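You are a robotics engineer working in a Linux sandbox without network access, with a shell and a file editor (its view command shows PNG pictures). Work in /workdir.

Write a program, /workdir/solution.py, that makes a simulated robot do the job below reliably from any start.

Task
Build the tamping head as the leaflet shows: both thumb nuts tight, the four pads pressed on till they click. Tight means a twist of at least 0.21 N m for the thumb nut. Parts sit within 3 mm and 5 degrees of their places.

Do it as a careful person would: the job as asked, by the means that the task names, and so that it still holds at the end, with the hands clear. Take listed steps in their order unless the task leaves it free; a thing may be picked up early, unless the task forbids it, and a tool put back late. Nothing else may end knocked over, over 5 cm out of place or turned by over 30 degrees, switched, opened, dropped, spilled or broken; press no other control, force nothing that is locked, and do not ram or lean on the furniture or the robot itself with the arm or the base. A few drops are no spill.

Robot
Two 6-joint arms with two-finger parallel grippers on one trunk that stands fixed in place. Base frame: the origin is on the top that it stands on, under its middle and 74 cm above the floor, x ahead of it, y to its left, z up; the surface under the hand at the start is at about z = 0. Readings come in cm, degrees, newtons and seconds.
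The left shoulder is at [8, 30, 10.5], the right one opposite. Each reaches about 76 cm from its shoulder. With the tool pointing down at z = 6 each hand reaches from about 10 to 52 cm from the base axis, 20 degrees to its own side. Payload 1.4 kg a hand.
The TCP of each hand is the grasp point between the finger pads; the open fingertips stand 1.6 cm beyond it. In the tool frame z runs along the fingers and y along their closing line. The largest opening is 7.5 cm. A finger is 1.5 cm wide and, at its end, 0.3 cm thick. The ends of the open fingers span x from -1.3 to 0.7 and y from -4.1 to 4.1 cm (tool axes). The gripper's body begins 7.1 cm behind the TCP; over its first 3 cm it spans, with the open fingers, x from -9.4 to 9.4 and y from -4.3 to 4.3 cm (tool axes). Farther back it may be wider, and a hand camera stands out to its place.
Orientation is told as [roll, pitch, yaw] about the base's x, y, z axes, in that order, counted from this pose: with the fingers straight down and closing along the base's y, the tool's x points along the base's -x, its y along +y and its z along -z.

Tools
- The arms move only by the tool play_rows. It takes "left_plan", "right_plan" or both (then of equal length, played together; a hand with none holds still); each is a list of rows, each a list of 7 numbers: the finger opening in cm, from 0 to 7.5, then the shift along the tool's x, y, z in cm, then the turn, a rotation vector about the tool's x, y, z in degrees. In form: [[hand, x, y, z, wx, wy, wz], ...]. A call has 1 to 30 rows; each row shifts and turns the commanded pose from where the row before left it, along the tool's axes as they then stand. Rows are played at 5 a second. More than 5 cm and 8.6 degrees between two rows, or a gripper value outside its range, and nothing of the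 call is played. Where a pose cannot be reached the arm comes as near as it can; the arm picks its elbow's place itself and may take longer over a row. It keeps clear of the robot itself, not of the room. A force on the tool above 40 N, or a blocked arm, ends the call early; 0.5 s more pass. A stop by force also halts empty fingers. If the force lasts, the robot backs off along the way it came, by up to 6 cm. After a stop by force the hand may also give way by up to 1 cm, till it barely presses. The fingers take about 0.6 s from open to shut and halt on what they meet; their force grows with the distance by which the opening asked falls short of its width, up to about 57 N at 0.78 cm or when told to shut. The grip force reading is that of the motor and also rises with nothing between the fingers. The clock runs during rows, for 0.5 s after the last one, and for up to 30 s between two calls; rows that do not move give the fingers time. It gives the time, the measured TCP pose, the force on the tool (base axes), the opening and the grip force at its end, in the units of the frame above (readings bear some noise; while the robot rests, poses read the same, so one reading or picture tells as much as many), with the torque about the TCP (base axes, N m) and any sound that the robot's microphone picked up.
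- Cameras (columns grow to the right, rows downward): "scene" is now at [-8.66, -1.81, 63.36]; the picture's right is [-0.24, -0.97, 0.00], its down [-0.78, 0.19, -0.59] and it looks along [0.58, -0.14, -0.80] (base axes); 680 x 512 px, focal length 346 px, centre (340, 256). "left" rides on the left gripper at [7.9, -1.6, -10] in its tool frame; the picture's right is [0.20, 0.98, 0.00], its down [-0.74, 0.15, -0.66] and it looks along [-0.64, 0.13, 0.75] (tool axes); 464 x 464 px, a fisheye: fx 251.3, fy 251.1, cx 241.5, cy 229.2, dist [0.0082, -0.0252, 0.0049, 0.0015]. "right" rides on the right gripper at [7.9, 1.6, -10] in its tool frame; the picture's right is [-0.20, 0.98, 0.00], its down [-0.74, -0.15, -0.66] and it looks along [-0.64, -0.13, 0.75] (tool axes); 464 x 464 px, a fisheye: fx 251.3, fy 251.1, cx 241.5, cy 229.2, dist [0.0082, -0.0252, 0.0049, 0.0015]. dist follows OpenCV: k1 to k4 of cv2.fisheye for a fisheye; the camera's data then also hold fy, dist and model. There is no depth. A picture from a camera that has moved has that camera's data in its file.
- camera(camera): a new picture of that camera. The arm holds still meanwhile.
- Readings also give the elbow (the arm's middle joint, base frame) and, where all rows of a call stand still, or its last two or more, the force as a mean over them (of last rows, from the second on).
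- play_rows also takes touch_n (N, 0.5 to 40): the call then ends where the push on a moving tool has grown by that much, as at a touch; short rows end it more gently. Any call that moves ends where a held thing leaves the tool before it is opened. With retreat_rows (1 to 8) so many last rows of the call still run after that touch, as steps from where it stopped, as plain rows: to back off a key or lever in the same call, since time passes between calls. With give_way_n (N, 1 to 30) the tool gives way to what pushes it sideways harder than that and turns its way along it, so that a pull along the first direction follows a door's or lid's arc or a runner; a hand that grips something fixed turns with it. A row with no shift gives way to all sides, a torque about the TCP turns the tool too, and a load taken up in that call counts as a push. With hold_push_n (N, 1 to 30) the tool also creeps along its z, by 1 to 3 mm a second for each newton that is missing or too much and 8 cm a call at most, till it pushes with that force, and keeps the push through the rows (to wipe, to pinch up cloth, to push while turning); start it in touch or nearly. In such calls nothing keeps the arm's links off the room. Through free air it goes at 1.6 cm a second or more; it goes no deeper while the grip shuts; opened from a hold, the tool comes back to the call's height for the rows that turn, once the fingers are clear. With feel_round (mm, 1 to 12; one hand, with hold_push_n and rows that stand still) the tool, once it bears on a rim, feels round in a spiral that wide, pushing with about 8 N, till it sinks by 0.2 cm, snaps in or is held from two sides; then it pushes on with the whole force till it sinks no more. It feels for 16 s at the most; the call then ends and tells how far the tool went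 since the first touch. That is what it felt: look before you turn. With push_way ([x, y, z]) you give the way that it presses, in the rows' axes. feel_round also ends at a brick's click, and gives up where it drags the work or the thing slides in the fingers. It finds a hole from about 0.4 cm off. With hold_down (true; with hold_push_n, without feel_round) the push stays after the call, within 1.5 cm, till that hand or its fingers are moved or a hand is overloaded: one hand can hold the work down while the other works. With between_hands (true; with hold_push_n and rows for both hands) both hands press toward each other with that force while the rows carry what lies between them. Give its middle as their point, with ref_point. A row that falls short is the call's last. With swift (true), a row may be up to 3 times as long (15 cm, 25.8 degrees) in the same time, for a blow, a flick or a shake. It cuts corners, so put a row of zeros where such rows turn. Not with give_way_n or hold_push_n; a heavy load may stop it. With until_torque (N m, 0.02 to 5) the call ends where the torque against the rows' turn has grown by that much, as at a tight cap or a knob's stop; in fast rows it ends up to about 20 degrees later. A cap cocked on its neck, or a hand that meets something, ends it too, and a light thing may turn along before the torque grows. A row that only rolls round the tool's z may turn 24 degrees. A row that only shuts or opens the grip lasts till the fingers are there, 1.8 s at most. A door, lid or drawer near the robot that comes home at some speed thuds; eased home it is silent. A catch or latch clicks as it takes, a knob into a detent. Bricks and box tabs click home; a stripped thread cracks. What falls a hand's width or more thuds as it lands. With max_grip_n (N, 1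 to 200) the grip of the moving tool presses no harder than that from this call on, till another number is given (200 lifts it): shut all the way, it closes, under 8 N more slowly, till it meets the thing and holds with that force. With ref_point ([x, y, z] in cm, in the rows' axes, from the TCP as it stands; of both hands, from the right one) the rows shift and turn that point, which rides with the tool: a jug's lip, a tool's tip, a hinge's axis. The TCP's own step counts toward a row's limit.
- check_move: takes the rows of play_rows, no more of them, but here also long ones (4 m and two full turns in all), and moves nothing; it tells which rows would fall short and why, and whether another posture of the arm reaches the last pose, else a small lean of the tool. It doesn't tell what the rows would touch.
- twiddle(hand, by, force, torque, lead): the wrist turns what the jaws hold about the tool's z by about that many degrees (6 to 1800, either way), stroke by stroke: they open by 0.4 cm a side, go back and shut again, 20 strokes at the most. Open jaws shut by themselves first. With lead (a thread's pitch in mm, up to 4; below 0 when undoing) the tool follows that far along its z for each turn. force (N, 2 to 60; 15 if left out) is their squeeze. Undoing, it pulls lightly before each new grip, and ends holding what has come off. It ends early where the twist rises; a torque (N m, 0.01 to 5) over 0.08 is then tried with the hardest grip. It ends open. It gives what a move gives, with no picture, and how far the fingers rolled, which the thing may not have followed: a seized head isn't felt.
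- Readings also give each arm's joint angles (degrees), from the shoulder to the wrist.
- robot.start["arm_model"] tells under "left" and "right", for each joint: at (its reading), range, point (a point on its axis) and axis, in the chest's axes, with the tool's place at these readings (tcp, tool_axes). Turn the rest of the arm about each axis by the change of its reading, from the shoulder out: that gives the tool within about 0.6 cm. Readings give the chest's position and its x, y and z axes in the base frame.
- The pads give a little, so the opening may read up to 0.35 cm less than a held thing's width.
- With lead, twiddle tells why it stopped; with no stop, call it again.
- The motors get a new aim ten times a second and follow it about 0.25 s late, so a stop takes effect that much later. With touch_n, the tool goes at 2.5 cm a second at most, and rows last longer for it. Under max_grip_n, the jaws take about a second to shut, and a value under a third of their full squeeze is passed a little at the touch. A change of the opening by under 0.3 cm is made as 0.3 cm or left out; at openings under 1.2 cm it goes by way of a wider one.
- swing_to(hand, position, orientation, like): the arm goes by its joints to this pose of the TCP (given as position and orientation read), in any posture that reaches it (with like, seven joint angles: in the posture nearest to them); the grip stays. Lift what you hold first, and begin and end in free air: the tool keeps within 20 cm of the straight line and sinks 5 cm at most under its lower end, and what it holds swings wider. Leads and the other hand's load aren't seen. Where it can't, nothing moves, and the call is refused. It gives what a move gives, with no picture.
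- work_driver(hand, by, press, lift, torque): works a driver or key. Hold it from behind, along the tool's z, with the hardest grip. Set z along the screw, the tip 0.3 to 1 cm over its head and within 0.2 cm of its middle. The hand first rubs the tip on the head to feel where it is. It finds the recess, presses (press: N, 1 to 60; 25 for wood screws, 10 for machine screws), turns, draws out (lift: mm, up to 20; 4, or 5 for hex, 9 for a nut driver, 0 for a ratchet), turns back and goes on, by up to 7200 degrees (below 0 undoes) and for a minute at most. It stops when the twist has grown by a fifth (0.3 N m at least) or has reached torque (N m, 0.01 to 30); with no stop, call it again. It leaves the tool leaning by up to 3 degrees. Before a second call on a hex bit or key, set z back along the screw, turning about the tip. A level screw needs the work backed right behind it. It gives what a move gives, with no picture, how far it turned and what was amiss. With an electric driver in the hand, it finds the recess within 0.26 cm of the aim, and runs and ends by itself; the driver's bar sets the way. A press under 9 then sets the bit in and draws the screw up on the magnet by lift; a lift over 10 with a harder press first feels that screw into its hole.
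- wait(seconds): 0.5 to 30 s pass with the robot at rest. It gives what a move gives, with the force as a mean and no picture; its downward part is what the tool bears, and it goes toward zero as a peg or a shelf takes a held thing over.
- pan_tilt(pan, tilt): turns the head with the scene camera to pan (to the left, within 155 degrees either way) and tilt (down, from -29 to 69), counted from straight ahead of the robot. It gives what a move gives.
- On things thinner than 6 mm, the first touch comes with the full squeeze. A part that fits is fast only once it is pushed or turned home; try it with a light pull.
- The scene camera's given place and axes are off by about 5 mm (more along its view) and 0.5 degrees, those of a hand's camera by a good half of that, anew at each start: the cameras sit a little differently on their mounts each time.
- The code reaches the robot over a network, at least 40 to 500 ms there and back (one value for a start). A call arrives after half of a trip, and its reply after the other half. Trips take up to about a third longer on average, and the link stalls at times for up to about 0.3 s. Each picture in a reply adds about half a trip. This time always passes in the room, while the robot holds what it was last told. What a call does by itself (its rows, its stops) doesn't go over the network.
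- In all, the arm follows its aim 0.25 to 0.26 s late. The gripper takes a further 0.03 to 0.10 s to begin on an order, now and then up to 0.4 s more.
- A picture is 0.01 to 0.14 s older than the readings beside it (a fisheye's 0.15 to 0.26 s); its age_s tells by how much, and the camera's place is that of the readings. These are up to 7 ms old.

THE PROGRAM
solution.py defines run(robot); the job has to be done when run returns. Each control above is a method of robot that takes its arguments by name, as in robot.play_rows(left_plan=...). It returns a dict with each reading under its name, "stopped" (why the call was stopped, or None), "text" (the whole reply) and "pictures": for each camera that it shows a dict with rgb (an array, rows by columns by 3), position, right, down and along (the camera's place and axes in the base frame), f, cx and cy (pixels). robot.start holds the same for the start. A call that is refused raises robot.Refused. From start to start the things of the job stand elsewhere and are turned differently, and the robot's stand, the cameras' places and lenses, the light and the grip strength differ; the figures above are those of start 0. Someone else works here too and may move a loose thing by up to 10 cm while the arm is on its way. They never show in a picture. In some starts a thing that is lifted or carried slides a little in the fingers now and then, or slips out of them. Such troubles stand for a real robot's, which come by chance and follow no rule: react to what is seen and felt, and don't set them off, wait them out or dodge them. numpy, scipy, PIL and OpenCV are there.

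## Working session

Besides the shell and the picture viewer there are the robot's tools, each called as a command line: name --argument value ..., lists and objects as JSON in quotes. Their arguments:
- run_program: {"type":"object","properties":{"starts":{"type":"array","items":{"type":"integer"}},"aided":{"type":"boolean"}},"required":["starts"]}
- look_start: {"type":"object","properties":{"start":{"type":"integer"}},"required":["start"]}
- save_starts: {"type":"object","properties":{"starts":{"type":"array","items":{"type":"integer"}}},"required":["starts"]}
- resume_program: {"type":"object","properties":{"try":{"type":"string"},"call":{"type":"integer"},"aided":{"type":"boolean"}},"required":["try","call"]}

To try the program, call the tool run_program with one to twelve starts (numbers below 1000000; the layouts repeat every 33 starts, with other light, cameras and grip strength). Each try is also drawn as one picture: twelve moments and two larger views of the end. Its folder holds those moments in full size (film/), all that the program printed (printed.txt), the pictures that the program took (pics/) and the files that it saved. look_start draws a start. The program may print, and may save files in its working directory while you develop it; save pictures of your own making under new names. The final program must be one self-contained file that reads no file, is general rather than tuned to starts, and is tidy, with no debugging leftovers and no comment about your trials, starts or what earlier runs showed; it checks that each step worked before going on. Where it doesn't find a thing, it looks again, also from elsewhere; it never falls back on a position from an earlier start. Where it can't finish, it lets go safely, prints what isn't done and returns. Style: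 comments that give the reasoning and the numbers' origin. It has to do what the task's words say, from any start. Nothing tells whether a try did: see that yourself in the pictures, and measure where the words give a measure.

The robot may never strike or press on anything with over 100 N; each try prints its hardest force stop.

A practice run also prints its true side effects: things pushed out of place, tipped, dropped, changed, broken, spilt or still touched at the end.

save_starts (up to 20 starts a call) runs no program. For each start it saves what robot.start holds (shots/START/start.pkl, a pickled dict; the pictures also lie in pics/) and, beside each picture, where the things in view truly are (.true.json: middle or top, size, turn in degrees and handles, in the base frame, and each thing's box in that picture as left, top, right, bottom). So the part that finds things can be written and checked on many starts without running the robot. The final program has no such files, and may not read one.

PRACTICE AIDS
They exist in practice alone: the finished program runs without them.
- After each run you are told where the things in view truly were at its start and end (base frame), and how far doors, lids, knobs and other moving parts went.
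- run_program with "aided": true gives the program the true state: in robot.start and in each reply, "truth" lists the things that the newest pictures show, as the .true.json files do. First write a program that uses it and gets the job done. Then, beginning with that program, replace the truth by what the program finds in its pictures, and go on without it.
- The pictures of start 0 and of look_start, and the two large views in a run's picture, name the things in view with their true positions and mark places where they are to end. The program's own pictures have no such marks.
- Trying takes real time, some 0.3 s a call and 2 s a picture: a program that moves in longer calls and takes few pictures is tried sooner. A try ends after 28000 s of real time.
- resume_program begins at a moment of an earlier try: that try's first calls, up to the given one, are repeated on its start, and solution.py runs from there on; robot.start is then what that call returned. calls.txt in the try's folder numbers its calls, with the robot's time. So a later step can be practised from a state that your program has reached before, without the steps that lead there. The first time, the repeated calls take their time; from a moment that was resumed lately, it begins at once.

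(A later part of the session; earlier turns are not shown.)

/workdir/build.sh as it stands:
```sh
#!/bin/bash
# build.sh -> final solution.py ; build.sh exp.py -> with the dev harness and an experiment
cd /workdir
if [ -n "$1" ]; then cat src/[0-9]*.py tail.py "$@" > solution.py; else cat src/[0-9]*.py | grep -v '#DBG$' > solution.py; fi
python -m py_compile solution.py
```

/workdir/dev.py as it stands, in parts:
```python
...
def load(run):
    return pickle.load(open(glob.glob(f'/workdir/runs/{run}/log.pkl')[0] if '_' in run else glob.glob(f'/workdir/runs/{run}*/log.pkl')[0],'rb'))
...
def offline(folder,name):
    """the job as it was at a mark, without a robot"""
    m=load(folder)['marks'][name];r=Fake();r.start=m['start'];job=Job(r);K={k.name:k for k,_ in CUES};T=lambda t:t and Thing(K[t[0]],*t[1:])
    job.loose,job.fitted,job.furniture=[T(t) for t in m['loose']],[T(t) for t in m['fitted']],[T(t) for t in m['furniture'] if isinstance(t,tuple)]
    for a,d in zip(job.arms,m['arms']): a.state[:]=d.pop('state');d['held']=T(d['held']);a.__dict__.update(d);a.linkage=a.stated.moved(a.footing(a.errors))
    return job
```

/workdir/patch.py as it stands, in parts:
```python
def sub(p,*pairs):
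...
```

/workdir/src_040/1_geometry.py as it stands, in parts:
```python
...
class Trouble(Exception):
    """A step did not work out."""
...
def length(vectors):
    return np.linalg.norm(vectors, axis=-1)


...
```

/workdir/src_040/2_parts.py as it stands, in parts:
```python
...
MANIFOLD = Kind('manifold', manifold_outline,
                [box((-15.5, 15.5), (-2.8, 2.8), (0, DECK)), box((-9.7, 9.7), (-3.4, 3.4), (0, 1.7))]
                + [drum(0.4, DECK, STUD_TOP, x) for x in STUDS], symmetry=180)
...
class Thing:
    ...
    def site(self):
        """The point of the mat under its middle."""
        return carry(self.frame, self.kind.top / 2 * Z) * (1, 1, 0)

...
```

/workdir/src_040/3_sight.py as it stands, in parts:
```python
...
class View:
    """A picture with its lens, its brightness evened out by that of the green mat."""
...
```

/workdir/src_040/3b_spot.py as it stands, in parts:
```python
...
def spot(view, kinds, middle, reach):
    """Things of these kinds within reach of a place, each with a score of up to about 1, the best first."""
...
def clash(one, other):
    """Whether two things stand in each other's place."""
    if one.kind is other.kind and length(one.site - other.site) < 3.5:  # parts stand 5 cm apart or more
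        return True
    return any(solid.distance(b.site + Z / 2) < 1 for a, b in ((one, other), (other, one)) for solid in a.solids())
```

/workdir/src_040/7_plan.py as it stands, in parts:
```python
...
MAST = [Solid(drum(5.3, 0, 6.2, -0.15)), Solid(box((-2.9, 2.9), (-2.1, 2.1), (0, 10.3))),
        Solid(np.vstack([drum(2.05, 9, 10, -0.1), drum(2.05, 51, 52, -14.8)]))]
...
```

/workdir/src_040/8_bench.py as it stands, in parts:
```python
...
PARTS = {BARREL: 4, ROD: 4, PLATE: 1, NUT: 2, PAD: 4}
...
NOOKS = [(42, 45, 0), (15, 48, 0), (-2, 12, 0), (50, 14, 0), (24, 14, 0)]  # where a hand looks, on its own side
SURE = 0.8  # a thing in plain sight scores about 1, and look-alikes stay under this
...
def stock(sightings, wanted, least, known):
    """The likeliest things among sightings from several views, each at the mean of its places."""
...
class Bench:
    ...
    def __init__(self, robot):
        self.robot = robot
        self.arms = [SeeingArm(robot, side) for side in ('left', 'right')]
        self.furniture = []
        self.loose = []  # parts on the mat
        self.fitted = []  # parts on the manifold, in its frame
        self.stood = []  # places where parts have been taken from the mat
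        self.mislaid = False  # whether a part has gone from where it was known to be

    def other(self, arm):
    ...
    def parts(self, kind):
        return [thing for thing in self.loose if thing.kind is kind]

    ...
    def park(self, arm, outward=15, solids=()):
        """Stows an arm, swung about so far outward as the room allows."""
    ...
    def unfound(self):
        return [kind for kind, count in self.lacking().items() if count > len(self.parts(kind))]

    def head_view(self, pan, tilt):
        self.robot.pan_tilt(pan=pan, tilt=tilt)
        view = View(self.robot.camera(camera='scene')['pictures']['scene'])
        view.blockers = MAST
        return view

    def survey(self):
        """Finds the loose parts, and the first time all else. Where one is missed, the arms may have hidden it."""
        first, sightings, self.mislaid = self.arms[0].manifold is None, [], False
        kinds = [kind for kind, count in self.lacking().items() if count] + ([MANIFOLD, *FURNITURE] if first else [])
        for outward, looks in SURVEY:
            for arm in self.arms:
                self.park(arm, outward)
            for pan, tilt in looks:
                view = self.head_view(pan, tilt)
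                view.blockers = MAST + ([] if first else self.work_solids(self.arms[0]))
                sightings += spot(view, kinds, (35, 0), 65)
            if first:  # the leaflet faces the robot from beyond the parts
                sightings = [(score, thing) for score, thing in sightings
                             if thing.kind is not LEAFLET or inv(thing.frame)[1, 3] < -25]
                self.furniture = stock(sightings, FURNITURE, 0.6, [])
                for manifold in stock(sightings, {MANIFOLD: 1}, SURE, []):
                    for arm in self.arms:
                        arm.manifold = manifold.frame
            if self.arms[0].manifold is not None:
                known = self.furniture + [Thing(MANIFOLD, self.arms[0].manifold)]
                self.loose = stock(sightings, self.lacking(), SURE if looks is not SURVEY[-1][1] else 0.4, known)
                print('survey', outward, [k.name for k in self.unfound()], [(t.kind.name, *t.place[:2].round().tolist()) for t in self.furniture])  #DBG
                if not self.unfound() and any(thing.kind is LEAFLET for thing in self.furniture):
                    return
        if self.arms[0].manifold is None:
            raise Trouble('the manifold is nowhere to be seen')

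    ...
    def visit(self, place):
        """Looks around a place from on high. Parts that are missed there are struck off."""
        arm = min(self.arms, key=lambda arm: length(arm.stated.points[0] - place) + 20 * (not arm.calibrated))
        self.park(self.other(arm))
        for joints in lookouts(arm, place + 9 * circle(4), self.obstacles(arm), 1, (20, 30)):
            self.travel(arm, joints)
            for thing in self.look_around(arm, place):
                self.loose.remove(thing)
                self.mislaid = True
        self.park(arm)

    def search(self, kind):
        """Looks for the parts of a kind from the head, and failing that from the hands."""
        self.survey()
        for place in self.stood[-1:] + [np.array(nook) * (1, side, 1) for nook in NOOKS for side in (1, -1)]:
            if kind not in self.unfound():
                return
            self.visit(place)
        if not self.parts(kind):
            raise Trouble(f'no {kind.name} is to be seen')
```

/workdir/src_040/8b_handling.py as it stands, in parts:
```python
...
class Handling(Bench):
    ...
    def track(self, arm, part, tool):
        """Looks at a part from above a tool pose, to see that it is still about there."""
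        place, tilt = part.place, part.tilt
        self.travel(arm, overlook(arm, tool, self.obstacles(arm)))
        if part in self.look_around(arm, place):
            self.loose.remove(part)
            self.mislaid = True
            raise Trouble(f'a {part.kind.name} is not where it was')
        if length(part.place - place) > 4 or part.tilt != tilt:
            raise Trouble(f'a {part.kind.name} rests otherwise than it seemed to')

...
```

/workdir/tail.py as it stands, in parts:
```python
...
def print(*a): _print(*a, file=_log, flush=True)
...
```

```bash
cd /workdir && cat > t.py <<'EOF'
from dev import *
import glob,sys
for f in sorted(glob.glob('runs/039_start*'))[int(sys.argv[1])::2]:
    L=load(f.split('/')[1]);m=L['marks']['ready'];sc=[(n,p) for n,p in L['scenes'] if n<=m['n']]
    job=offline(f.split('/')[1],'ready');S_=[]
    for n,p in sc:
        v=View(p);v.blockers=MAST;S_+=spot(v,list(PARTS),(35,0),65)
    known=job.furniture+[Thing(MANIFOLD,job.arms[0].manifold)]
    a=stock(S_,PARTS,.4,known);b=stock(S_,{k:9 for k in PARTS},.4,known)
    ex=[t for t in b if not any(t.kind is u.kind and length(t.site-u.site)<.1 for u in a)]
    def sc_(t): return max(s for s,u in S_ if (u.kind,u.tilt)==(t.kind,t.tilt) and length(u.site-t.site)<3)
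    def nr(t):
        u=min(a+known,key=lambda u:length(u.site-t.site));return u.kind.name[:5],round(float(length(u.site-t.site)),1)
    print(f[-7:],[(t.kind.name[:3],t.tilt,'%.2f'%sc_(t),t.site[:2].round().tolist(),nr(t)) for t in ex])
EOF
python t.py 0 & python t.py 1; wait
```

```text
start37 []
start43 [('pad', 0, '0.54', [-10.0, -0.0], ('barre', 20.5)), ('pad', 0, '0.41', [-10.0, -7.0], ('barre', 19.0)), ('pad', 0, '0.41', [-10.0, 7.0], ('barre', 23.3))]
start45 [('pad', 0, '0.78', [-10.0, 6.0], ('barre', 23.2)), ('pad', 0, '0.76', [-10.0, -6.0], ('thumb', 23.1)), ('pis', 96, '0.61', [38.0, 20.0], ('pisto', 5.0)), ('pad', 0, '0.60', [-9.0, 17.0], ('barre', 23.5)), ('pad', 0, '0.56', [-10.0, 0.0], ('barre', 24.9)), ('pad', 0, '0.43', [-10.0, -16.0], ('thumb', 21.6))]
start51 [('pad', 0, '0.51', [-10.0, 0.0], ('pad', 21.9))]
start54 [('pad', 0, '0.54', [-10.0, 0.0], ('barre', 21.1))]
start58 [('pad', 0, '0.42', [78.0, 44.0], ('barre', 12.4))]
start39 [('pad', 0, '0.53', [-10.0, 0.0], ('guide', 24.4))]
start44 [('pad', 0, '0.77', [-10.0, -6.0], ('guide', 24.7)), ('pad', 0, '0.77', [-10.0, 6.0], ('guide', 24.5)), ('pad', 0, '0.63', [-10.0, 18.0], ('guide', 28.9)), ('pad', 0, '0.54', [-10.0, 1.0], ('guide', 23.8)), ('pad', 0, '0.50', [-10.0, -18.0], ('guide', 29.5))]
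start49 [('pad', 0, '0.49', [4.0, 42.0], ('barre', 21.0)), ('pad', 0, '0.48', [-4.0, 62.0], ('barre', 35.2)), ('pad', 0, '0.43', [66.0, 62.0], ('pisto', 37.2)), ('pad', 0, '0.43', [70.0, 58.0], ('pisto', 37.3)), ('pad', 0, '0.42', [22.0, 62.0], ('barre', 16.6))]
start52 [('pad', 0, '0.60', [-9.0, -6.0], ('barre', 22.8)), ('pad', 0, '0.60', [-9.0, 6.0], ('barre', 28.4)), ('pad', 0, '0.52', [-10.0, 0.0], ('barre', 25.8))]
start56 [('bar', 90, '0.72', [62.0, 36.0], ('barre', 4.5))]
start59 [('pad', 0, '0.55', [-10.0, 0.0], ('barre', 19.4))]
```

```bash
cd /workdir && cat > p1.py <<'EOF'
from patch import sub
sub('8_bench.py',
"""        self.mislaid = False  # whether a part has gone from where it was known to be
""","""        self.ghosts = []  # parts that were not where they were thought to be
        self.mislaid = False  # whether a part has gone from where it was known to be
""",
"""    def head_view(self, pan, tilt):""",
"""    def strike_off(self, part):
        self.loose.remove(part)
        self.ghosts.append(part)
        self.mislaid = True

    def head_view(self, pan, tilt):""",
"""                sightings += spot(view, kinds, (35, 0), 65)
""","""                sightings += [(score, thing) for score, thing in spot(view, kinds, (35, 0), 65)
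                              if score > SURE or not any(clash(thing, ghost) for ghost in self.ghosts)]
""",
"""                self.loose.remove(thing)
                self.mislaid = True
        self.park(arm)
""","""                self.strike_off(thing)
        self.park(arm)
""",
('    def search(self, kind):','        if not self.parts(kind):'),
'''    def search(self, kind):
        """Looks for the parts of a kind where one may have slipped, then from the head, and then from the hands."""
        if self.stood and kind in self.unfound():
            self.visit(self.stood[-1])
            self.mislaid = bool(self.unfound())
        if self.mislaid or not self.parts(kind):
            self.survey()
        for nook, side in itertools.product(NOOKS, (1, -1)):
            if kind in self.unfound():
                self.visit(np.array(nook) * (1, side, 1))
''')
sub('8b_handling.py',
"""            self.loose.remove(part)
            self.mislaid = True
            raise Trouble(f'a {part.kind.name} is not where it was')""",
"""            self.strike_off(part)
            raise Trouble(f'a {part.kind.name} is not where it was')""")
EOF
cat patch.py; python p1.py; tail -22 src/8_bench.py
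```

```text
def sub(p,*pairs):
    p='/workdir/src/'+p;s=open(p).read()
    for a,b in zip(pairs[::2],pairs[1::2]):
        if isinstance(a,tuple):
            i=s.index(a[0]);j=s.index(a[1],i+1) if a[1] else len(s);s=s[:i]+b+s[j:]
        else:
            assert s.count(a)==1,(p,s.count(a),a);s=s.replace(a,b)
    open(p,'w').write(s)
    def visit(self, place):
        """Looks around a place from on high. Parts that are missed there are struck off."""
        arm = min(self.arms, key=lambda arm: length(arm.stated.points[0] - place) + 20 * (not arm.calibrated))
        self.park(self.other(arm))
        for joints in lookouts(arm, place + 9 * circle(4), self.obstacles(arm), 1, (20, 30)):
            self.travel(arm, joints)
            for thing in self.look_around(arm, place):
                self.strike_off(thing)
        self.park(arm)

    def search(self, kind):
        """Looks for the parts of a kind where one may have slipped, then from the head, and then from the hands."""
        if self.stood and kind in self.unfound():
            self.visit(self.stood[-1])
            self.mislaid = bool(self.unfound())
        if self.mislaid or not self.parts(kind):
            self.survey()
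        for nook, side in itertools.product(NOOKS, (1, -1)):
            if kind in self.unfound():
                self.visit(np.array(nook) * (1, side, 1))
        if not self.parts(kind):
            raise Trouble(f'no {kind.name} is to be seen')
```

```bash
cd /workdir && ./build.sh e9.py && rm -rf src_040 && cp -r src src_040
```

```text
(no output)
```

run_program --starts '[1,2,4,6,8,9,10,13,14,15,22,24]' --aided true

```text
start 1: the program ran to its end; ended at 2174 s after 863 calls; force stops 0; side effects: none; picture: runs/040_start1/film.png
truly, at the start (base frame, cm): air manifold middle [42.2, -21.4, 5.0], turned 69.0 degrees; cylinder barrel middle [30.8, 16.3, 2.5], turned 105.0 degrees; piston rod middle [23.1, 1.9, 3.8], turned 40.0 degrees; cylinder barrel middle [29.5, -2.6, 2.5], turned -141.0 degrees; piston rod middle [16.1, 8.1, 3.8], turned 131.0 degrees; cylinder barrel middle [59.7, 3.1, 2.5], turned 77.0 degrees; piston rod middle [32.6, 9.4, 3.8], turned -52.0 degrees; cylinder barrel middle [5.0, -7.3, 2.5], turned -25.0 degrees; piston rod middle [34.1, 2.6, 3.8], turned -90.0 degrees; guide plate middle [16.1, -16.1, 0.6], turned -4.0 degrees; tamping pad middle [21.3, -26.4, 1.3], turned 16.0 degrees; tamping pad middle [23.8, -52.9, 1.3], turned 45.0 degrees; tamping pad middle [46.2, -48.7, 1.3], turned 125.0 degrees; tamping pad middle [37.9, -51.6, 1.3], turned 18.0 degrees; thumb nut middle [27.9, -41.5, 0.9], turned 61.0 degrees; thumb nut middle [39.4, -43.1, 0.9], turned 146.0 degrees
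truly, at the end (base frame, cm): air manifold middle [42.2, -21.4, 5.0], turned 69.0 degrees; cylinder barrel middle [41.1, -24.2, 4.9], turned 54.0 degrees; piston rod middle [39.0, -29.8, 6.8], turned -20.0 degrees; cylinder barrel middle [39.0, -29.8, 4.9], turned 97.0 degrees; piston rod middle [41.1, -24.2, 6.8], turned 109.0 degrees; cylinder barrel middle [45.4, -13.0, 4.9], turned 69.0 degrees; piston rod middle [43.2, -18.6, 6.8], turned -92.0 degrees; cylinder barrel middle [43.2, -18.6, 4.9], turned -75.0 degrees; piston rod middle [45.3, -13.0, 6.8], turned 99.0 degrees; guide plate middle [42.1, -21.4, 8.0], turned 69.0 degrees; tamping pad middle [41.1, -24.2, 10.9], turned 114.0 degrees; tamping pad middle [45.3, -13.0, 10.9], turned -19.0 degrees; tamping pad middle [43.2, -18.6, 10.9], turned 77.0 degrees; thumb nut middle [37.4, -34.2, 9.5], turned 78.0 degrees; thumb nut middle [47.0, -8.5, 9.4], turned 148.0 degrees
ok last ['pad0', 'end'] troubles 5 real 2625

start 2: the program ran to its end; ended at 1491 s after 519 calls; force stops 0; side effects: none; picture: runs/040_start2/film.png
truly, at the start (base frame, cm): air manifold middle [33.4, -12.6, 5.0], turned -129.0 degrees; cylinder barrel middle [56.3, 19.4, 2.5], turned 37.0 degrees; piston rod middle [26.1, 18.8, 3.8], turned -126.0 degrees; cylinder barrel middle [22.5, 10.4, 2.5], turned 4.0 degrees; piston rod middle [33.2, 13.6, 3.8], turned 34.0 degrees; cylinder barrel middle [15.7, 13.3, 2.5], turned -171.0 degrees; piston rod middle [57.7, 3.1, 3.8], turned 26.0 degrees; cylinder barrel middle [48.0, 7.6, 2.5], turned -49.0 degrees; piston rod middle [34.5, 31.3, 3.8], turned -8.0 degrees; guide plate middle [12.8, -7.2, 0.6], turned 95.0 degrees; tamping pad middle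 [30.6, -35.7, 1.3], turned -81.0 degrees; tamping pad middle [41.6, -54.1, 1.3], turned 54.0 degrees; tamping pad middle [20.8, -38.8, 1.3], turned 0.0 degrees; tamping pad middle [23.7, -53.3, 1.3], turned 45.0 degrees; thumb nut middle [37.0, -35.0, 0.9], turned -9.0 degrees; thumb nut middle [35.0, -44.1, 0.9], turned 142.0 degrees
truly, at the end (base frame, cm): air manifold middle [33.4, -12.6, 5.0], turned -129.0 degrees; cylinder barrel middle [31.5, -14.9, 4.9], turned -14.0 degrees; piston rod middle [31.5, -15.0, 6.8], turned -165.0 degrees; cylinder barrel middle [39.1, -5.7, 4.9], turned -92.0 degrees; piston rod middle [36.1, 10.4, 1.0], turned 53.0 degrees; cylinder barrel middle [27.7, -19.6, 4.9], turned 151.0 degrees; piston rod middle [27.7, -19.6, 6.8], turned 30.0 degrees; cylinder barrel middle [35.3, -10.3, 4.9], turned -97.0 degrees; piston rod middle [39.1, -5.7, 6.8], turned -57.0 degrees; guide plate middle [12.8, -7.2, 0.6], turned 95.0 degrees; tamping pad middle [30.6, -35.7, 1.3], turned -81.0 degrees; tamping pad middle [20.8, -38.8, 1.3], turned 0.0 degrees; thumb nut middle [37.0, -35.0, 0.9], turned -9.0 degrees; thumb nut middle [35.0, -44.1, 0.9], turned 142.0 degrees
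ok last ['trouble519', 'end'] troubles 10 real 1642

start 4: the program ran to its end; ended at 3133 s after 1157 calls; force stops 0; side effects: none; picture: runs/040_start4/film.png
truly, at the start (base frame, cm): air manifold middle [37.6, 15.2, 5.0], turned -138.0 degrees; cylinder barrel middle [41.1, 55.3, 2.5], turned -10.0 degrees; piston rod middle [48.3, 7.4, 3.8], turned 149.0 degrees; cylinder barrel middle [38.3, 48.5, 2.5], turned 60.0 degrees; piston rod middle [49.8, 39.1, 3.8], turned 121.0 degrees; cylinder barrel middle [49.1, 32.3, 2.5], turned -31.0 degrees; piston rod middle [64.3, 25.9, 3.8], turned 41.0 degrees; cylinder barrel middle [23.0, 27.2, 2.5], turned -149.0 degrees; piston rod middle [19.4, 34.8, 3.8], turned -163.0 degrees; guide plate middle [30.9, 22.6, 0.6], turned -133.0 degrees; tamping pad middle [15.3, -16.4, 1.3], turned -75.0 degrees; tamping pad middle [14.5, 18.6, 1.3], turned -82.0 degrees; tamping pad middle [25.8, -13.2, 1.3], turned 47.0 degrees; tamping pad middle [21.7, -1.5, 1.3], turned 59.0 degrees; thumb nut middle [38.5, 2.8, 0.9], turned 107.0 degrees; thumb nut middle [30.6, -5.0, 0.9], turned 134.0 degrees
truly, at the end (base frame, cm): air manifold middle [37.6, 15.2, 5.0], turned -138.0 degrees; cylinder barrel middle [39.8, 17.2, 4.9], turned -40.0 degrees; cylinder barrel middle [35.3, 13.2, 4.9], turned 0.0 degrees; cylinder barrel middle [30.8, 9.2, 4.9], turned -94.0 degrees; cylinder barrel middle [44.2, 21.2, 4.9], turned -118.0 degrees; guide plate middle [37.6, 15.3, 8.0], turned -138.0 degrees; tamping pad middle [30.8, 9.2, 10.9], turned -42.0 degrees; tamping pad middle [44.2, 21.2, 10.9], turned -71.0 degrees; tamping pad middle [35.3, 13.2, 10.9], turned 79.0 degrees; tamping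 pad middle [39.8, 17.2, 10.9], turned 158.0 degrees; thumb nut middle [47.8, 24.3, 9.4], turned 51.0 degrees; thumb nut middle [27.4, 6.0, 9.5], turned -114.0 degrees
ok last ['pad0', 'end'] troubles 8 real 3494

start 6: the program ran to its end; ended at 1897 s after 828 calls; force stops 0; side effects: none; picture: runs/040_start6/film.png
truly, at the start (base frame, cm): air manifold middle [37.0, -1.2, 5.0], turned -93.0 degrees; cylinder barrel middle [26.3, 12.1, 2.5], turned 167.0 degrees; piston rod middle [28.7, 31.3, 3.8], turned -120.0 degrees; cylinder barrel middle [20.2, 2.9, 2.5], turned -135.0 degrees; piston rod middle [34.8, 26.6, 3.8], turned -94.0 degrees; cylinder barrel middle [20.6, 15.9, 2.5], turned 61.0 degrees; piston rod middle [45.6, -1.6, 3.8], turned -36.0 degrees; cylinder barrel middle [10.2, 15.2, 2.5], turned -163.0 degrees; piston rod middle [44.8, 42.2, 3.8], turned 56.0 degrees; guide plate middle [13.2, -7.9, 0.6], turned -93.0 degrees; tamping pad middle [46.9, -34.8, 1.3], turned 53.0 degrees; tamping pad middle [25.8, -13.6, 1.3], turned 148.0 degrees; tamping pad middle [24.0, -24.3, 1.3], turned -174.0 degrees; tamping pad middle [57.1, -20.6, 1.3], turned 134.0 degrees; thumb nut middle [45.7, 7.4, 0.9], turned -21.0 degrees; thumb nut middle [46.6, -20.8, 0.9], turned -3.0 degrees
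truly, at the end (base frame, cm): air manifold middle [37.0, -1.2, 5.0], turned -93.0 degrees; cylinder barrel middle [36.5, -10.2, 4.9], turned 114.0 degrees; piston rod middle [36.7, -4.2, 6.8], turned -173.0 degrees; cylinder barrel middle [37.1, 1.8, 4.9], turned -117.0 degrees; cylinder barrel middle [36.7, -4.2, 4.9], turned 27.0 degrees; piston rod middle [36.5, -10.2, 6.8], turned -166.0 degrees; cylinder barrel middle [37.5, 7.8, 4.9], turned 134.0 degrees; guide plate middle [36.9, -1.2, 8.0], turned -93.0 degrees; tamping pad middle [36.5, -10.2, 10.9], turned 119.0 degrees; tamping pad middle [37.5, 7.7, 10.9], turned 130.0 degrees; tamping pad middle [37.1, 1.7, 10.9], turned -167.0 degrees; tamping pad middle [36.7, -4.2, 10.9], turned -159.0 degrees; thumb nut middle [37.8, 12.5, 9.4], turned -17.0 degrees; thumb nut middle [36.2, -14.9, 9.5], turned -3.0 degrees
ok last ['pad0', 'end'] troubles 3 real 2210

start 8: the program ran to its end; ended at 3198 s after 1199 calls; force stops 0; side effects: none; picture: runs/040_start8/film.png
truly, at the start (base frame, cm): air manifold middle [38.2, 14.6, 5.0], turned -134.0 degrees; cylinder barrel middle [37.0, -2.0, 2.5], turned -105.0 degrees; piston rod middle [52.2, 35.5, 3.8], turned -55.0 degrees; piston rod middle [47.1, 11.6, 3.8], turned 86.0 degrees; cylinder barrel middle [43.5, 31.8, 2.5], turned 165.0 degrees; piston rod middle [56.8, 39.2, 3.8], turned 167.0 degrees; cylinder barrel middle [36.1, 43.2, 2.5], turned 65.0 degrees; piston rod middle [53.1, 12.7, 3.8], turned 137.0 degrees; guide plate middle [26.7, 19.5, 0.6], turned -148.0 degrees; tamping pad middle [19.7, -14.4, 1.3], turned 58.0 degrees; tamping pad middle [21.3, 0.0, 1.3], turned 37.0 degrees; tamping pad middle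 [7.0, -15.3, 1.3], turned -41.0 degrees; tamping pad middle [26.1, -21.0, 1.3], turned 178.0 degrees; thumb nut middle [25.4, -9.3, 0.9], turned 102.0 degrees; thumb nut middle [16.0, -7.7, 0.9], turned -137.0 degrees; piston seals carton middle [26.9, -46.7, 4.0], turned -139.0 degrees
truly, at the end (base frame, cm): air manifold middle [38.2, 14.6, 5.0], turned -134.0 degrees; cylinder barrel middle [36.1, 12.5, 4.9], turned -8.0 degrees; cylinder barrel middle [44.4, 21.2, 4.9], turned -14.0 degrees; piston rod middle [44.4, 21.2, 6.8], turned 90.0 degrees; cylinder barrel middle [40.2, 16.8, 4.9], turned 141.0 degrees; piston rod middle [36.1, 12.5, 6.8], turned 123.0 degrees; cylinder barrel middle [32.0, 8.1, 4.9], turned 61.0 degrees; guide plate middle [38.2, 14.6, 8.0], turned -134.0 degrees; tamping pad middle [40.2, 16.8, 10.9], turned 104.0 degrees; tamping pad middle [26.7, 0.9, 1.7], turned -43.0 degrees; tamping pad middle [36.1, 12.5, 10.9], turned -140.0 degrees; tamping pad middle [32.0, 8.1, 10.9], turned -146.0 degrees; thumb nut middle [28.8, 4.7, 9.4], turned -124.0 degrees; thumb nut middle [47.6, 24.5, 9.4], turned -124.0 degrees
ok last ['trouble1197', 'end'] troubles 18 real 3397

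start 9: the program ran to its end; ended at 2544 s after 990 calls; force stops 0; side effects: none; picture: runs/040_start9/film.png
truly, at the start (base frame, cm): air manifold middle [39.6, 17.3, 5.0], turned -133.0 degrees; cylinder barrel middle [37.1, 40.3, 2.5], turned -116.0 degrees; piston rod middle [58.5, 40.8, 3.8], turned -55.0 degrees; cylinder barrel middle [59.6, 55.7, 2.5], turned 33.0 degrees; piston rod middle [46.7, 38.8, 3.8], turned -63.0 degrees; cylinder barrel middle [52.1, 6.3, 2.5], turned -93.0 degrees; piston rod middle [56.0, 18.7, 3.8], turned -94.0 degrees; cylinder barrel middle [41.1, 7.7, 2.5], turned -145.0 degrees; piston rod middle [75.6, 41.2, 3.8], turned 48.0 degrees; guide plate middle [33.6, 22.9, 0.6], turned -136.0 degrees; tamping pad middle [13.4, -2.1, 1.3], turned 14.0 degrees; tamping pad middle [20.1, -20.1, 1.3], turned -21.0 degrees; tamping pad middle [46.4, -0.7, 1.3], turned -122.0 degrees; tamping pad middle [31.5, -4.5, 1.3], turned 96.0 degrees; thumb nut middle [17.2, 23.1, 0.9], turned -83.0 degrees; thumb nut middle [8.7, 5.1, 0.9], turned 101.0 degrees
truly, at the end (base frame, cm): air manifold middle [39.6, 17.3, 5.0], turned -133.0 degrees; cylinder barrel middle [37.5, 15.1, 4.9], turned -158.0 degrees; cylinder barrel middle [41.6, 19.5, 4.9], turned 40.0 degrees; cylinder barrel middle [45.7, 23.9, 4.9], turned -26.0 degrees; cylinder barrel middle [33.5, 10.8, 4.9], turned -27.0 degrees; guide plate middle [39.5, 17.3, 8.0], turned -133.0 degrees; tamping pad middle [33.4, 10.8, 10.9], turned 152.0 degrees; tamping pad middle [45.7, 23.9, 10.9], turned 96.0 degrees; tamping pad middle [37.5, 15.1, 10.9], turned 107.0 degrees; tamping pad middle [41.6, 19.5, 10.9], turned 164.0 degrees;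 thumb nut middle [49.0, 27.3, 9.4], turned 138.0 degrees; thumb nut middle [30.2, 7.3, 9.5], turned 134.0 degrees
ok last ['pad0', 'end'] troubles 7 real 3094

start 10: the program ran to its end; ended at 1463 s after 491 calls; force stops 0; side effects: none; picture: runs/040_start10/film.png
truly, at the start (base frame, cm): air manifold middle [30.8, -0.5, 5.0], turned -89.0 degrees; cylinder barrel middle [15.9, -0.8, 2.5], turned -9.0 degrees; piston rod middle [42.0, 12.7, 3.8], turned -140.0 degrees; cylinder barrel middle [49.2, 31.0, 2.5], turned 81.0 degrees; piston rod middle [44.2, 7.1, 3.8], turned -93.0 degrees; cylinder barrel middle [9.8, -6.0, 2.5], turned 116.0 degrees; piston rod middle [51.5, -2.3, 3.8], turned 136.0 degrees; cylinder barrel middle [28.8, 34.2, 2.5], turned -18.0 degrees; piston rod middle [12.4, 17.5, 3.8], turned 146.0 degrees; guide plate middle [23.0, -2.0, 0.6], turned -90.0 degrees; tamping pad middle [36.6, -27.7, 1.3], turned -163.0 degrees; tamping pad middle [21.1, -24.1, 1.3], turned -98.0 degrees; tamping pad middle [43.6, -1.2, 1.3], turned 164.0 degrees; tamping pad middle [39.1, -21.0, 1.3], turned 179.0 degrees; thumb nut middle [48.4, -40.1, 0.9], turned -47.0 degrees; thumb nut middle [28.6, -31.8, 0.9], turned 17.0 degrees
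truly, at the end (base frame, cm): air manifold middle [30.8, -0.5, 5.0], turned -89.0 degrees; cylinder barrel middle [30.8, -3.4, 4.9], turned -11.0 degrees; piston rod middle [43.1, 14.3, 1.0], turned -131.0 degrees; cylinder barrel middle [30.7, 2.5, 4.9], turned 31.0 degrees; piston rod middle [30.8, 2.5, 6.8], turned -112.0 degrees; cylinder barrel middle [30.9, -9.5, 4.9], turned -173.0 degrees; piston rod middle [30.9, -9.5, 6.8], turned 147.0 degrees; cylinder barrel middle [30.6, 8.5, 4.9], turned -99.0 degrees; piston rod middle [30.5, 8.5, 6.8], turned 137.0 degrees; guide plate middle [23.0, -2.0, 0.6], turned -90.0 degrees; tamping pad middle [36.6, -27.7, 1.3], turned -163.0 degrees; tamping pad middle [21.1, -24.1, 1.3], turned -98.0 degrees; tamping pad middle [43.6, -1.2, 1.3], turned 164.0 degrees; tamping pad middle [39.1, -21.0, 1.3], turned 179.0 degrees; thumb nut middle [48.4, -40.1, 0.9], turned -47.0 degrees; thumb nut middle [28.6, -31.8, 0.9], turned 17.0 degrees
ok last ['trouble491', 'end'] troubles 10 real 1611

start 13: the program ran to its end; ended at 2542 s after 958 calls; force stops 0; side effects: none; picture: runs/040_start13/film.png
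truly, at the start (base frame, cm): air manifold middle [38.1, 12.8, 5.0], turned -133.0 degrees; cylinder barrel middle [40.0, 37.1, 2.5], turned -148.0 degrees; piston rod middle [57.0, 52.5, 3.8], turned -64.0 degrees; cylinder barrel middle [60.4, 15.7, 2.5], turned -75.0 degrees; piston rod middle [66.0, 20.4, 3.8], turned -51.0 degrees; cylinder barrel middle [54.5, 32.8, 2.5], turned -38.0 degrees; piston rod middle [48.6, 12.8, 3.8], turned 30.0 degrees; cylinder barrel middle [47.1, 36.3, 2.5], turned 63.0 degrees; piston rod middle [79.2, 25.9, 3.8], turned 95.0 degrees; guide plate middle [24.7, 19.6, 0.6], turned -123.0 degrees; tamping pad middle [45.3, 5.6, 1.3], turned -100.0 degrees; tamping pad middle [18.8, -8.0, 1.3], turned 85.0 degrees; tamping pad middle [28.7, -9.6, 1.3], turned 24.0 degrees; tamping pad middle [22.3, -19.1, 1.3], turned 1.0 degrees; thumb nut middle [22.5, -0.3, 0.9], turned 22.0 degrees; thumb nut middle [14.8, -1.1, 0.9], turned -50.0 degrees
truly, at the end (base frame, cm): air manifold middle [38.1, 12.8, 5.0], turned -133.0 degrees; cylinder barrel middle [40.2, 15.0, 4.9], turned 175.0 degrees; cylinder barrel middle [44.2, 19.4, 4.9], turned -31.0 degrees; piston rod middle [36.1, 10.6, 6.8], turned -84.0 degrees; cylinder barrel middle [32.0, 6.2, 4.9], turned -20.0 degrees; cylinder barrel middle [36.1, 10.6, 4.9], turned 134.0 degrees; guide plate middle [38.1, 12.9, 8.0], turned -133.0 degrees; tamping pad middle [32.0, 6.2, 10.9], turned -85.0 degrees; tamping pad middle [36.1, 10.6, 10.9], turned 34.0 degrees; tamping pad middle [40.2, 15.0, 10.9], turned 61.0 degrees; tamping pad middle [44.2, 19.5, 10.9], turned 108.0 degrees; thumb nut middle [28.8, 2.7, 9.5], turned 101.0 degrees; thumb nut middle [47.4, 22.8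, 9.4], turned -38.0 degrees
ok last ['pad0', 'end'] troubles 7 real 3068

start 14: the program ran to its end; ended at 773 s after 247 calls; force stops 0; side effects: none; picture: runs/040_start14/film.png
truly, at the start (base frame, cm): air manifold middle [34.7, 7.2, 5.0], turned -134.0 degrees; cylinder barrel middle [43.4, 47.2, 2.5], turned -161.0 degrees; piston rod middle [68.1, 24.4, 3.8], turned 21.0 degrees; cylinder barrel middle [51.4, 34.4, 2.5], turned 59.0 degrees; piston rod middle [55.0, 10.2, 3.8], turned 88.0 degrees; cylinder barrel middle [61.2, 43.6, 2.5], turned 144.0 degrees; piston rod middle [76.6, 28.3, 3.8], turned -142.0 degrees; cylinder barrel middle [44.4, -1.0, 2.5], turned 66.0 degrees; piston rod middle [53.4, 48.3, 3.8], turned -134.0 degrees; guide plate middle [27.7, 30.3, 0.6], turned 64.0 degrees; tamping pad middle [36.2, -9.6, 1.3], turned -18.0 degrees; tamping pad middle [17.1, -10.4, 1.3], turned -75.0 degrees; tamping pad middle [6.1, -13.9, 1.3], turned -166.0 degrees; tamping pad middle [28.2, -12.3, 1.3], turned -172.0 degrees; thumb nut middle [14.7, 15.8, 0.9], turned -10.0 degrees; thumb nut middle [34.0, -3.5, 0.9], turned 133.0 degrees
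truly, at the end (base frame, cm): air manifold middle [34.7, 7.2, 5.0], turned -134.0 degrees; cylinder barrel middle [36.7, 9.4, 4.9], turned 143.0 degrees; piston rod middle [68.1, 24.4, 3.8], turned 21.0 degrees; cylinder barrel middle [32.6, 5.1, 4.9], turned -49.0 degrees; piston rod middle [55.0, 10.2, 3.8], turned 88.0 degrees; cylinder barrel middle [40.9, 13.7, 4.9], turned 164.0 degrees; piston rod middle [76.6, 28.3, 3.8], turned -142.0 degrees; cylinder barrel middle [53.0, 1.3, 1.6], turned -63.0 degrees; piston rod middle [53.4, 48.3, 3.8], turned -134.0 degrees; guide plate middle [27.7, 30.3, 0.6], turned 64.0 degrees; tamping pad middle [36.2, -9.6, 1.3], turned -18.0 degrees; tamping pad middle [17.1, -10.4, 1.3], turned -75.0 degrees; tamping pad middle [6.1, -13.9, 1.3], turned -166.0 degrees; tamping pad middle [28.2, -12.3, 1.3], turned -172.0 degrees; thumb nut middle [14.7, 15.8, 0.9], turned -10.0 degrees; thumb nut middle [34.0, -3.5, 0.9], turned 133.0 degrees
ok last ['trouble247', 'end'] troubles 9 real 939

start 15: the program ran to its end; ended at 1106 s after 334 calls; force stops 0; side effects: none; picture: runs/040_start15/film.png
truly, at the start (base frame, cm): air manifold middle [31.3, 3.1, 5.0], turned 55.0 degrees; cylinder barrel middle [74.8, 14.7, 2.5], turned -116.0 degrees; piston rod middle [57.7, 18.9, 3.8], turned 7.0 degrees; cylinder barrel middle [70.4, 45.6, 2.5], turned -72.0 degrees; piston rod middle [50.2, 21.7, 3.8], turned -52.0 degrees; cylinder barrel middle [79.6, 30.4, 2.5], turned -101.0 degrees; piston rod middle [47.4, 46.7, 3.8], turned -175.0 degrees; cylinder barrel middle [38.8, 40.1, 2.5], turned 89.0 degrees; piston rod middle [24.5, 31.3, 3.8], turned 140.0 degrees; guide plate middle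 [32.6, 21.2, 0.6], turned -135.0 degrees; tamping pad middle [47.3, -1.0, 1.3], turned -125.0 degrees; tamping pad middle [34.4, -20.3, 1.3], turned 68.0 degrees; tamping pad middle [6.8, -7.9, 1.3], turned 58.0 degrees; tamping pad middle [15.3, 21.4, 1.3], turned -119.0 degrees; thumb nut middle [12.5, 8.7, 0.9], turned 22.0 degrees; thumb nut middle [36.9, -9.3, 0.9], turned -123.0 degrees
truly, at the end (base frame, cm): air manifold middle [31.3, 3.1, 5.0], turned 55.0 degrees; cylinder barrel middle [26.2, -4.3, 4.9], turned 119.0 degrees; piston rod middle [57.7, 18.9, 3.8], turned 7.0 degrees; cylinder barrel middle [33.0, 5.6, 4.9], turned -127.0 degrees; piston rod middle [50.2, 21.7, 3.8], turned -52.0 degrees; cylinder barrel middle [79.6, 30.4, 2.5], turned -101.0 degrees; piston rod middle [47.4, 46.7, 3.8], turned -175.0 degrees; cylinder barrel middle [29.6, 0.7, 4.9], turned -45.0 degrees; piston rod middle [24.5, 31.3, 3.8], turned 140.0 degrees; guide plate middle [32.6, 21.2, 0.6], turned -135.0 degrees; tamping pad middle [47.3, -1.0, 1.3], turned -125.0 degrees; tamping pad middle [34.4, -20.3, 1.3], turned 68.0 degrees; tamping pad middle [6.8, -7.9, 1.3], turned 58.0 degrees; tamping pad middle [15.3, 21.4, 1.3], turned -119.0 degrees; thumb nut middle [12.5, 8.7, 0.9], turned 22.0 degrees; thumb nut middle [36.9, -9.3, 0.9], turned -123.0 degrees
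ok last ['trouble334', 'end'] troubles 12 real 1420

start 22: the program ran to its end; ended at 2578 s after 1019 calls; force stops 0; side effects: none; picture: runs/040_start22/film.png
truly, at the start (base frame, cm): air manifold middle [35.0, -12.9, 5.0], turned 139.0 degrees; cylinder barrel middle [39.4, -4.3, 2.5], turned -129.0 degrees; piston rod middle [10.8, 16.0, 3.8], turned -73.0 degrees; cylinder barrel middle [9.5, -9.0, 2.5], turned -5.0 degrees; piston rod middle [5.5, -14.7, 3.8], turned -42.0 degrees; cylinder barrel middle [15.9, 25.9, 2.5], turned -178.0 degrees; piston rod middle [18.8, 3.8, 3.8], turned 46.0 degrees; cylinder barrel middle [42.3, 1.6, 2.5], turned -147.0 degrees; piston rod middle [46.0, -13.0, 3.8], turned 176.0 degrees; guide plate middle [25.5, -24.1, 0.6], turned -42.0 degrees; tamping pad middle [75.3, -38.1, 1.3], turned 176.0 degrees; tamping pad middle [53.3, -24.7, 1.3], turned 146.0 degrees; tamping pad middle [61.5, -28.8, 1.3], turned -15.0 degrees; tamping pad middle [67.3, -34.4, 1.3], turned 7.0 degrees; thumb nut middle [61.3, -51.8, 0.9], turned -136.0 degrees; piston holder middle [24.0, 12.7, 0.8], turned -45.0 degrees
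truly, at the end (base frame, cm): air manifold middle [34.9, -12.9, 5.0], turned 139.0 degrees; cylinder barrel middle [41.7, -18.9, 4.9], turned -126.0 degrees; piston rod middle [41.6, -18.9, 6.8], turned -173.0 degrees; cylinder barrel middle [37.2, -14.9, 4.9], turned -16.0 degrees; cylinder barrel middle [32.7, -10.9, 4.9], turned 98.0 degrees; cylinder barrel middle [28.1, -7.0, 4.9], turned -169.0 degrees; guide plate middle [35.0, -12.9, 8.0], turned -41.0 degrees; tamping pad middle [37.1, -14.9, 10.9], turned 166.0 degrees; tamping pad middle [32.7, -11.0, 10.9], turned -151.0 degrees; tamping pad middle [41.6, -18.9, 10.9], turned -147.0 degrees; tamping pad middle [28.2, -7.0, 10.9], turned 5.0 degrees; thumb nut middle [24.6, -3.9, 9.5], turned -74.0 degrees; thumb nut middle [45.2, -21.9, 9.4], turned 159.0 degrees
ok last ['pad0', 'end'] troubles 4 real 2999

start 24: the program ran to its end; ended at 1834 s after 624 calls; force stops 0; side effects: none; picture: runs/040_start24/film.png
truly, at the start (base frame, cm): air manifold middle [35.2, 7.9, 5.0], turned -137.0 degrees; cylinder barrel middle [38.7, 50.9, 2.5], turned -74.0 degrees; piston rod middle [29.6, 31.8, 3.8], turned 133.0 degrees; cylinder barrel middle [47.8, 36.3, 2.5], turned -54.0 degrees; piston rod middle [55.3, 7.8, 3.8], turned -111.0 degrees; cylinder barrel middle [75.2, 17.2, 2.5], turned -56.0 degrees; piston rod middle [69.7, 35.8, 3.8], turned 102.0 degrees; cylinder barrel middle [56.3, 40.4, 2.5], turned 147.0 degrees; piston rod middle [48.3, 21.8, 3.8], turned -172.0 degrees; guide plate middle [31.5, 19.9, 0.6], turned 38.0 degrees; tamping pad middle [23.8, -27.0, 1.3], turned -83.0 degrees; tamping pad middle [19.6, -10.4, 1.3], turned -171.0 degrees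; tamping pad middle [29.5, -11.3, 1.3], turned -100.0 degrees; tamping pad middle [13.6, 3.2, 1.3], turned -59.0 degrees; thumb nut middle [15.1, -15.6, 0.9], turned -50.0 degrees; thumb nut middle [40.8, -6.9, 0.9], turned 109.0 degrees
truly, at the end (base frame, cm): air manifold middle [35.2, 7.9, 5.0], turned -137.0 degrees; cylinder barrel middle [37.5, 9.9, 4.9], turned -12.0 degrees; piston rod middle [41.7, 14.1, 6.8], turned 107.0 degrees; cylinder barrel middle [33.0, 5.8, 4.9], turned -101.0 degrees; piston rod middle [28.7, 1.6, 6.8], turned -147.0 degrees; cylinder barrel middle [28.7, 1.6, 4.9], turned -70.0 degrees; piston rod middle [70.1, 29.2, 1.0], turned -170.0 degrees; cylinder barrel middle [41.8, 14.1, 4.9], turned 141.0 degrees; piston rod middle [37.5, 9.9, 6.8], turned -151.0 degrees; guide plate middle [31.5, 19.9, 0.6], turned 38.0 degrees; tamping pad middle [23.8, -27.0, 1.3], turned -83.0 degrees; tamping pad middle [19.6, -10.4, 1.3], turned -171.0 degrees; tamping pad middle [29.5, -11.3, 1.3], turned -100.0 degrees; tamping pad middle [13.6, 3.2, 1.3], turned -59.0 degrees; thumb nut middle [15.1, -15.6, 0.9], turned -50.0 degrees; thumb nut middle [40.8, -6.9, 0.9], turned 109.0 degrees
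ok last ['trouble624', 'end'] troubles 12 real 1932
```

```bash
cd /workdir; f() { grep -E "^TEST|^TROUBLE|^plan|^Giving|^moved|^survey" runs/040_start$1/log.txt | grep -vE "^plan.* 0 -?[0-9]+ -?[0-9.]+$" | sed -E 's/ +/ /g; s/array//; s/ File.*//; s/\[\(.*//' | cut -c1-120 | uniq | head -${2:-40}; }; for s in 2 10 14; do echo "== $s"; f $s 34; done
```

```text
== 2
TEST ['drop', 'drop', np.str_('drop'), np.str_('drop')]
survey None [] 
TEST drop barrel 1.0 [22.32 10.49 0. ] 58
TROUBLE TEST drop 62 ~~~~^^^^^^^^^^^^^^^^^^^^^
plan barrel 6.0 right [23.44 10.35] 90 -40 (([20., 0.]), 0)
TEST drop piston rod 2.2 [35.9 13.81 0. ] 219
TROUBLE TEST drop 224 ~~~~^^^^^^^^^^^^^^^^^^^^^
TROUBLE no arm can get a piston rod to its place 344 ~~~~~~~~~^^^^^^^^^^^^^^^^^^^^^^^^^
survey None ['piston rod'] 
survey -20 ['piston rod'] 
survey 40 [] 
TROUBLE no arm can get a piston rod to its place 369 ~~~~~~~~~^^^^^^^^^^^^^^^^^^^^^^^^^
survey None ['piston rod'] 
survey -20 ['piston rod'] 
survey 40 [] 
TROUBLE no arm can get a piston rod to its place 394 ~~~~~~~~~^^^^^^^^^^^^^^^^^^^^^^^^^
survey None ['piston rod'] 
survey -20 ['piston rod'] 
survey 40 [] 
TROUBLE no arm can get a piston rod to its place 419 ~~~~~~~~~^^^^^^^^^^^^^^^^^^^^^^^^^
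survey None ['piston rod'] 
survey -20 ['piston rod'] 
survey 40 [] 
TROUBLE no arm can get a piston rod to its place 444 ~~~~~~~~~^^^^^^^^^^^^^^^^^^^^^^^^^
survey None ['piston rod'] 
survey -20 ['piston rod'] 
survey 40 [] 
TROUBLE no arm can get a piston rod to its place 469 ~~~~~~~~~^^^^^^^^^^^^^^^^^^^^^^^^^
survey None ['piston rod'] 
survey -20 ['piston rod'] 
survey 40 [] 
TROUBLE no arm can get a piston rod to its place 494 ~~~~~~~~~^^^^^^^^^^^^^^^^^^^^^^^^^
survey None ['piston rod'] 
survey -20 ['piston rod'] 
== 10
TEST ['drop', 'drop', np.str_('flip'), np.str_('drop')]
survey None [] 
TEST drop barrel 0.5 [28.81 34.3 0. ] 59
TROUBLE TEST drop 63 ~~~~^^^^^^^^^^^^^^^^^^^^^
plan barrel 5.7 left [28.62 35.21] 90 50 (([32., 20.]), 0)
TEST drop piston rod 1.1 [44.9 12.69 0. ] 203
TROUBLE TEST drop 208 ~~~~^^^^^^^^^^^^^^^^^^^^^
TROUBLE no arm can get a piston rod to its place 309 ~~~~~~~~~^^^^^^^^^^^^^^^^^^^^^^^^^
survey None ['piston rod'] 
survey -20 ['piston rod'] 
survey 40 [] 
TROUBLE no arm can get a piston rod to its place 335 ~~~~~~~~~^^^^^^^^^^^^^^^^^^^^^^^^^
survey None ['piston rod'] 
survey -20 ['piston rod'] 
survey 40 [] 
TROUBLE no arm can get a piston rod to its place 361 ~~~~~~~~~^^^^^^^^^^^^^^^^^^^^^^^^^
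survey None ['piston rod'] 
survey -20 ['piston rod'] 
survey 40 [] 
TROUBLE no arm can get a piston rod to its place 387 ~~~~~~~~~^^^^^^^^^^^^^^^^^^^^^^^^^
survey None ['piston rod'] 
survey -20 ['piston rod'] 
survey 40 [] 
TROUBLE no arm can get a piston rod to its place 413 ~~~~~~~~~^^^^^^^^^^^^^^^^^^^^^^^^^
survey None ['piston rod'] 
survey -20 ['piston rod'] 
survey 40 [] 
TROUBLE no arm can get a piston rod to its place 439 ~~~~~~~~~^^^^^^^^^^^^^^^^^^^^^^^^^
survey None ['piston rod'] 
survey -20 ['piston rod'] 
survey 40 [] 
TROUBLE no arm can get a piston rod to its place 465 ~~~~~~~~~^^^^^^^^^^^^^^^^^^^^^^^^^
survey None ['piston rod'] 
survey -20 ['piston rod'] 
== 14
TEST ['drop', 'drop', np.str_('drop'), np.str_('drop')]
survey None [] 
TEST drop barrel 2.1 [46.24 -3.55 0. ] 59
TROUBLE TEST drop 64 ~~~~^^^^^^^^^^^^^^^^^^^^^
plan barrel 5.9 right [44.93 -2.41] 90 -50 (([ 24., -30.]), 0)
moved barrel [47.53 -1.98 1.45] [55.45 2.25 1.56]
TROUBLE a barrel rests otherwise than it seemed to 198 ~~~~~~~~~~^^^^^^^^^^^^^^^^^
TROUBLE no arm can get a barrel to its place 205 ~~~~~~~~~^^^^^^^^^^^^^^^^^^^^^^^^^
survey None [] 
TROUBLE a barrel rests otherwise than it seemed to 214 ~~~~~~~~~~^^^^^^^^^^^^^^^^^
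TROUBLE no arm can get a barrel to its place 218 ~~~~~~~~~^^^^^^^^^^^^^^^^^^^^^^^^^
survey None [] 
TROUBLE a barrel rests otherwise than it seemed to 227 ~~~~~~~~~~^^^^^^^^^^^^^^^^^
TROUBLE no arm can get a barrel to its place 234 ~~~~~~~~~^^^^^^^^^^^^^^^^^^^^^^^^^
survey None [] 
TROUBLE a barrel rests otherwise than it seemed to 243 ~~~~~~~~~~^^^^^^^^^^^^^^^^^
TROUBLE no arm can get a barrel to its place 247 ~~~~~~~~~^^^^^^^^^^^^^^^^^^^^^^^^^
Giving up, as no arm can get a barrel to its place. Not done: fitting the barrels, fitting the piston rods, fitting the 
```

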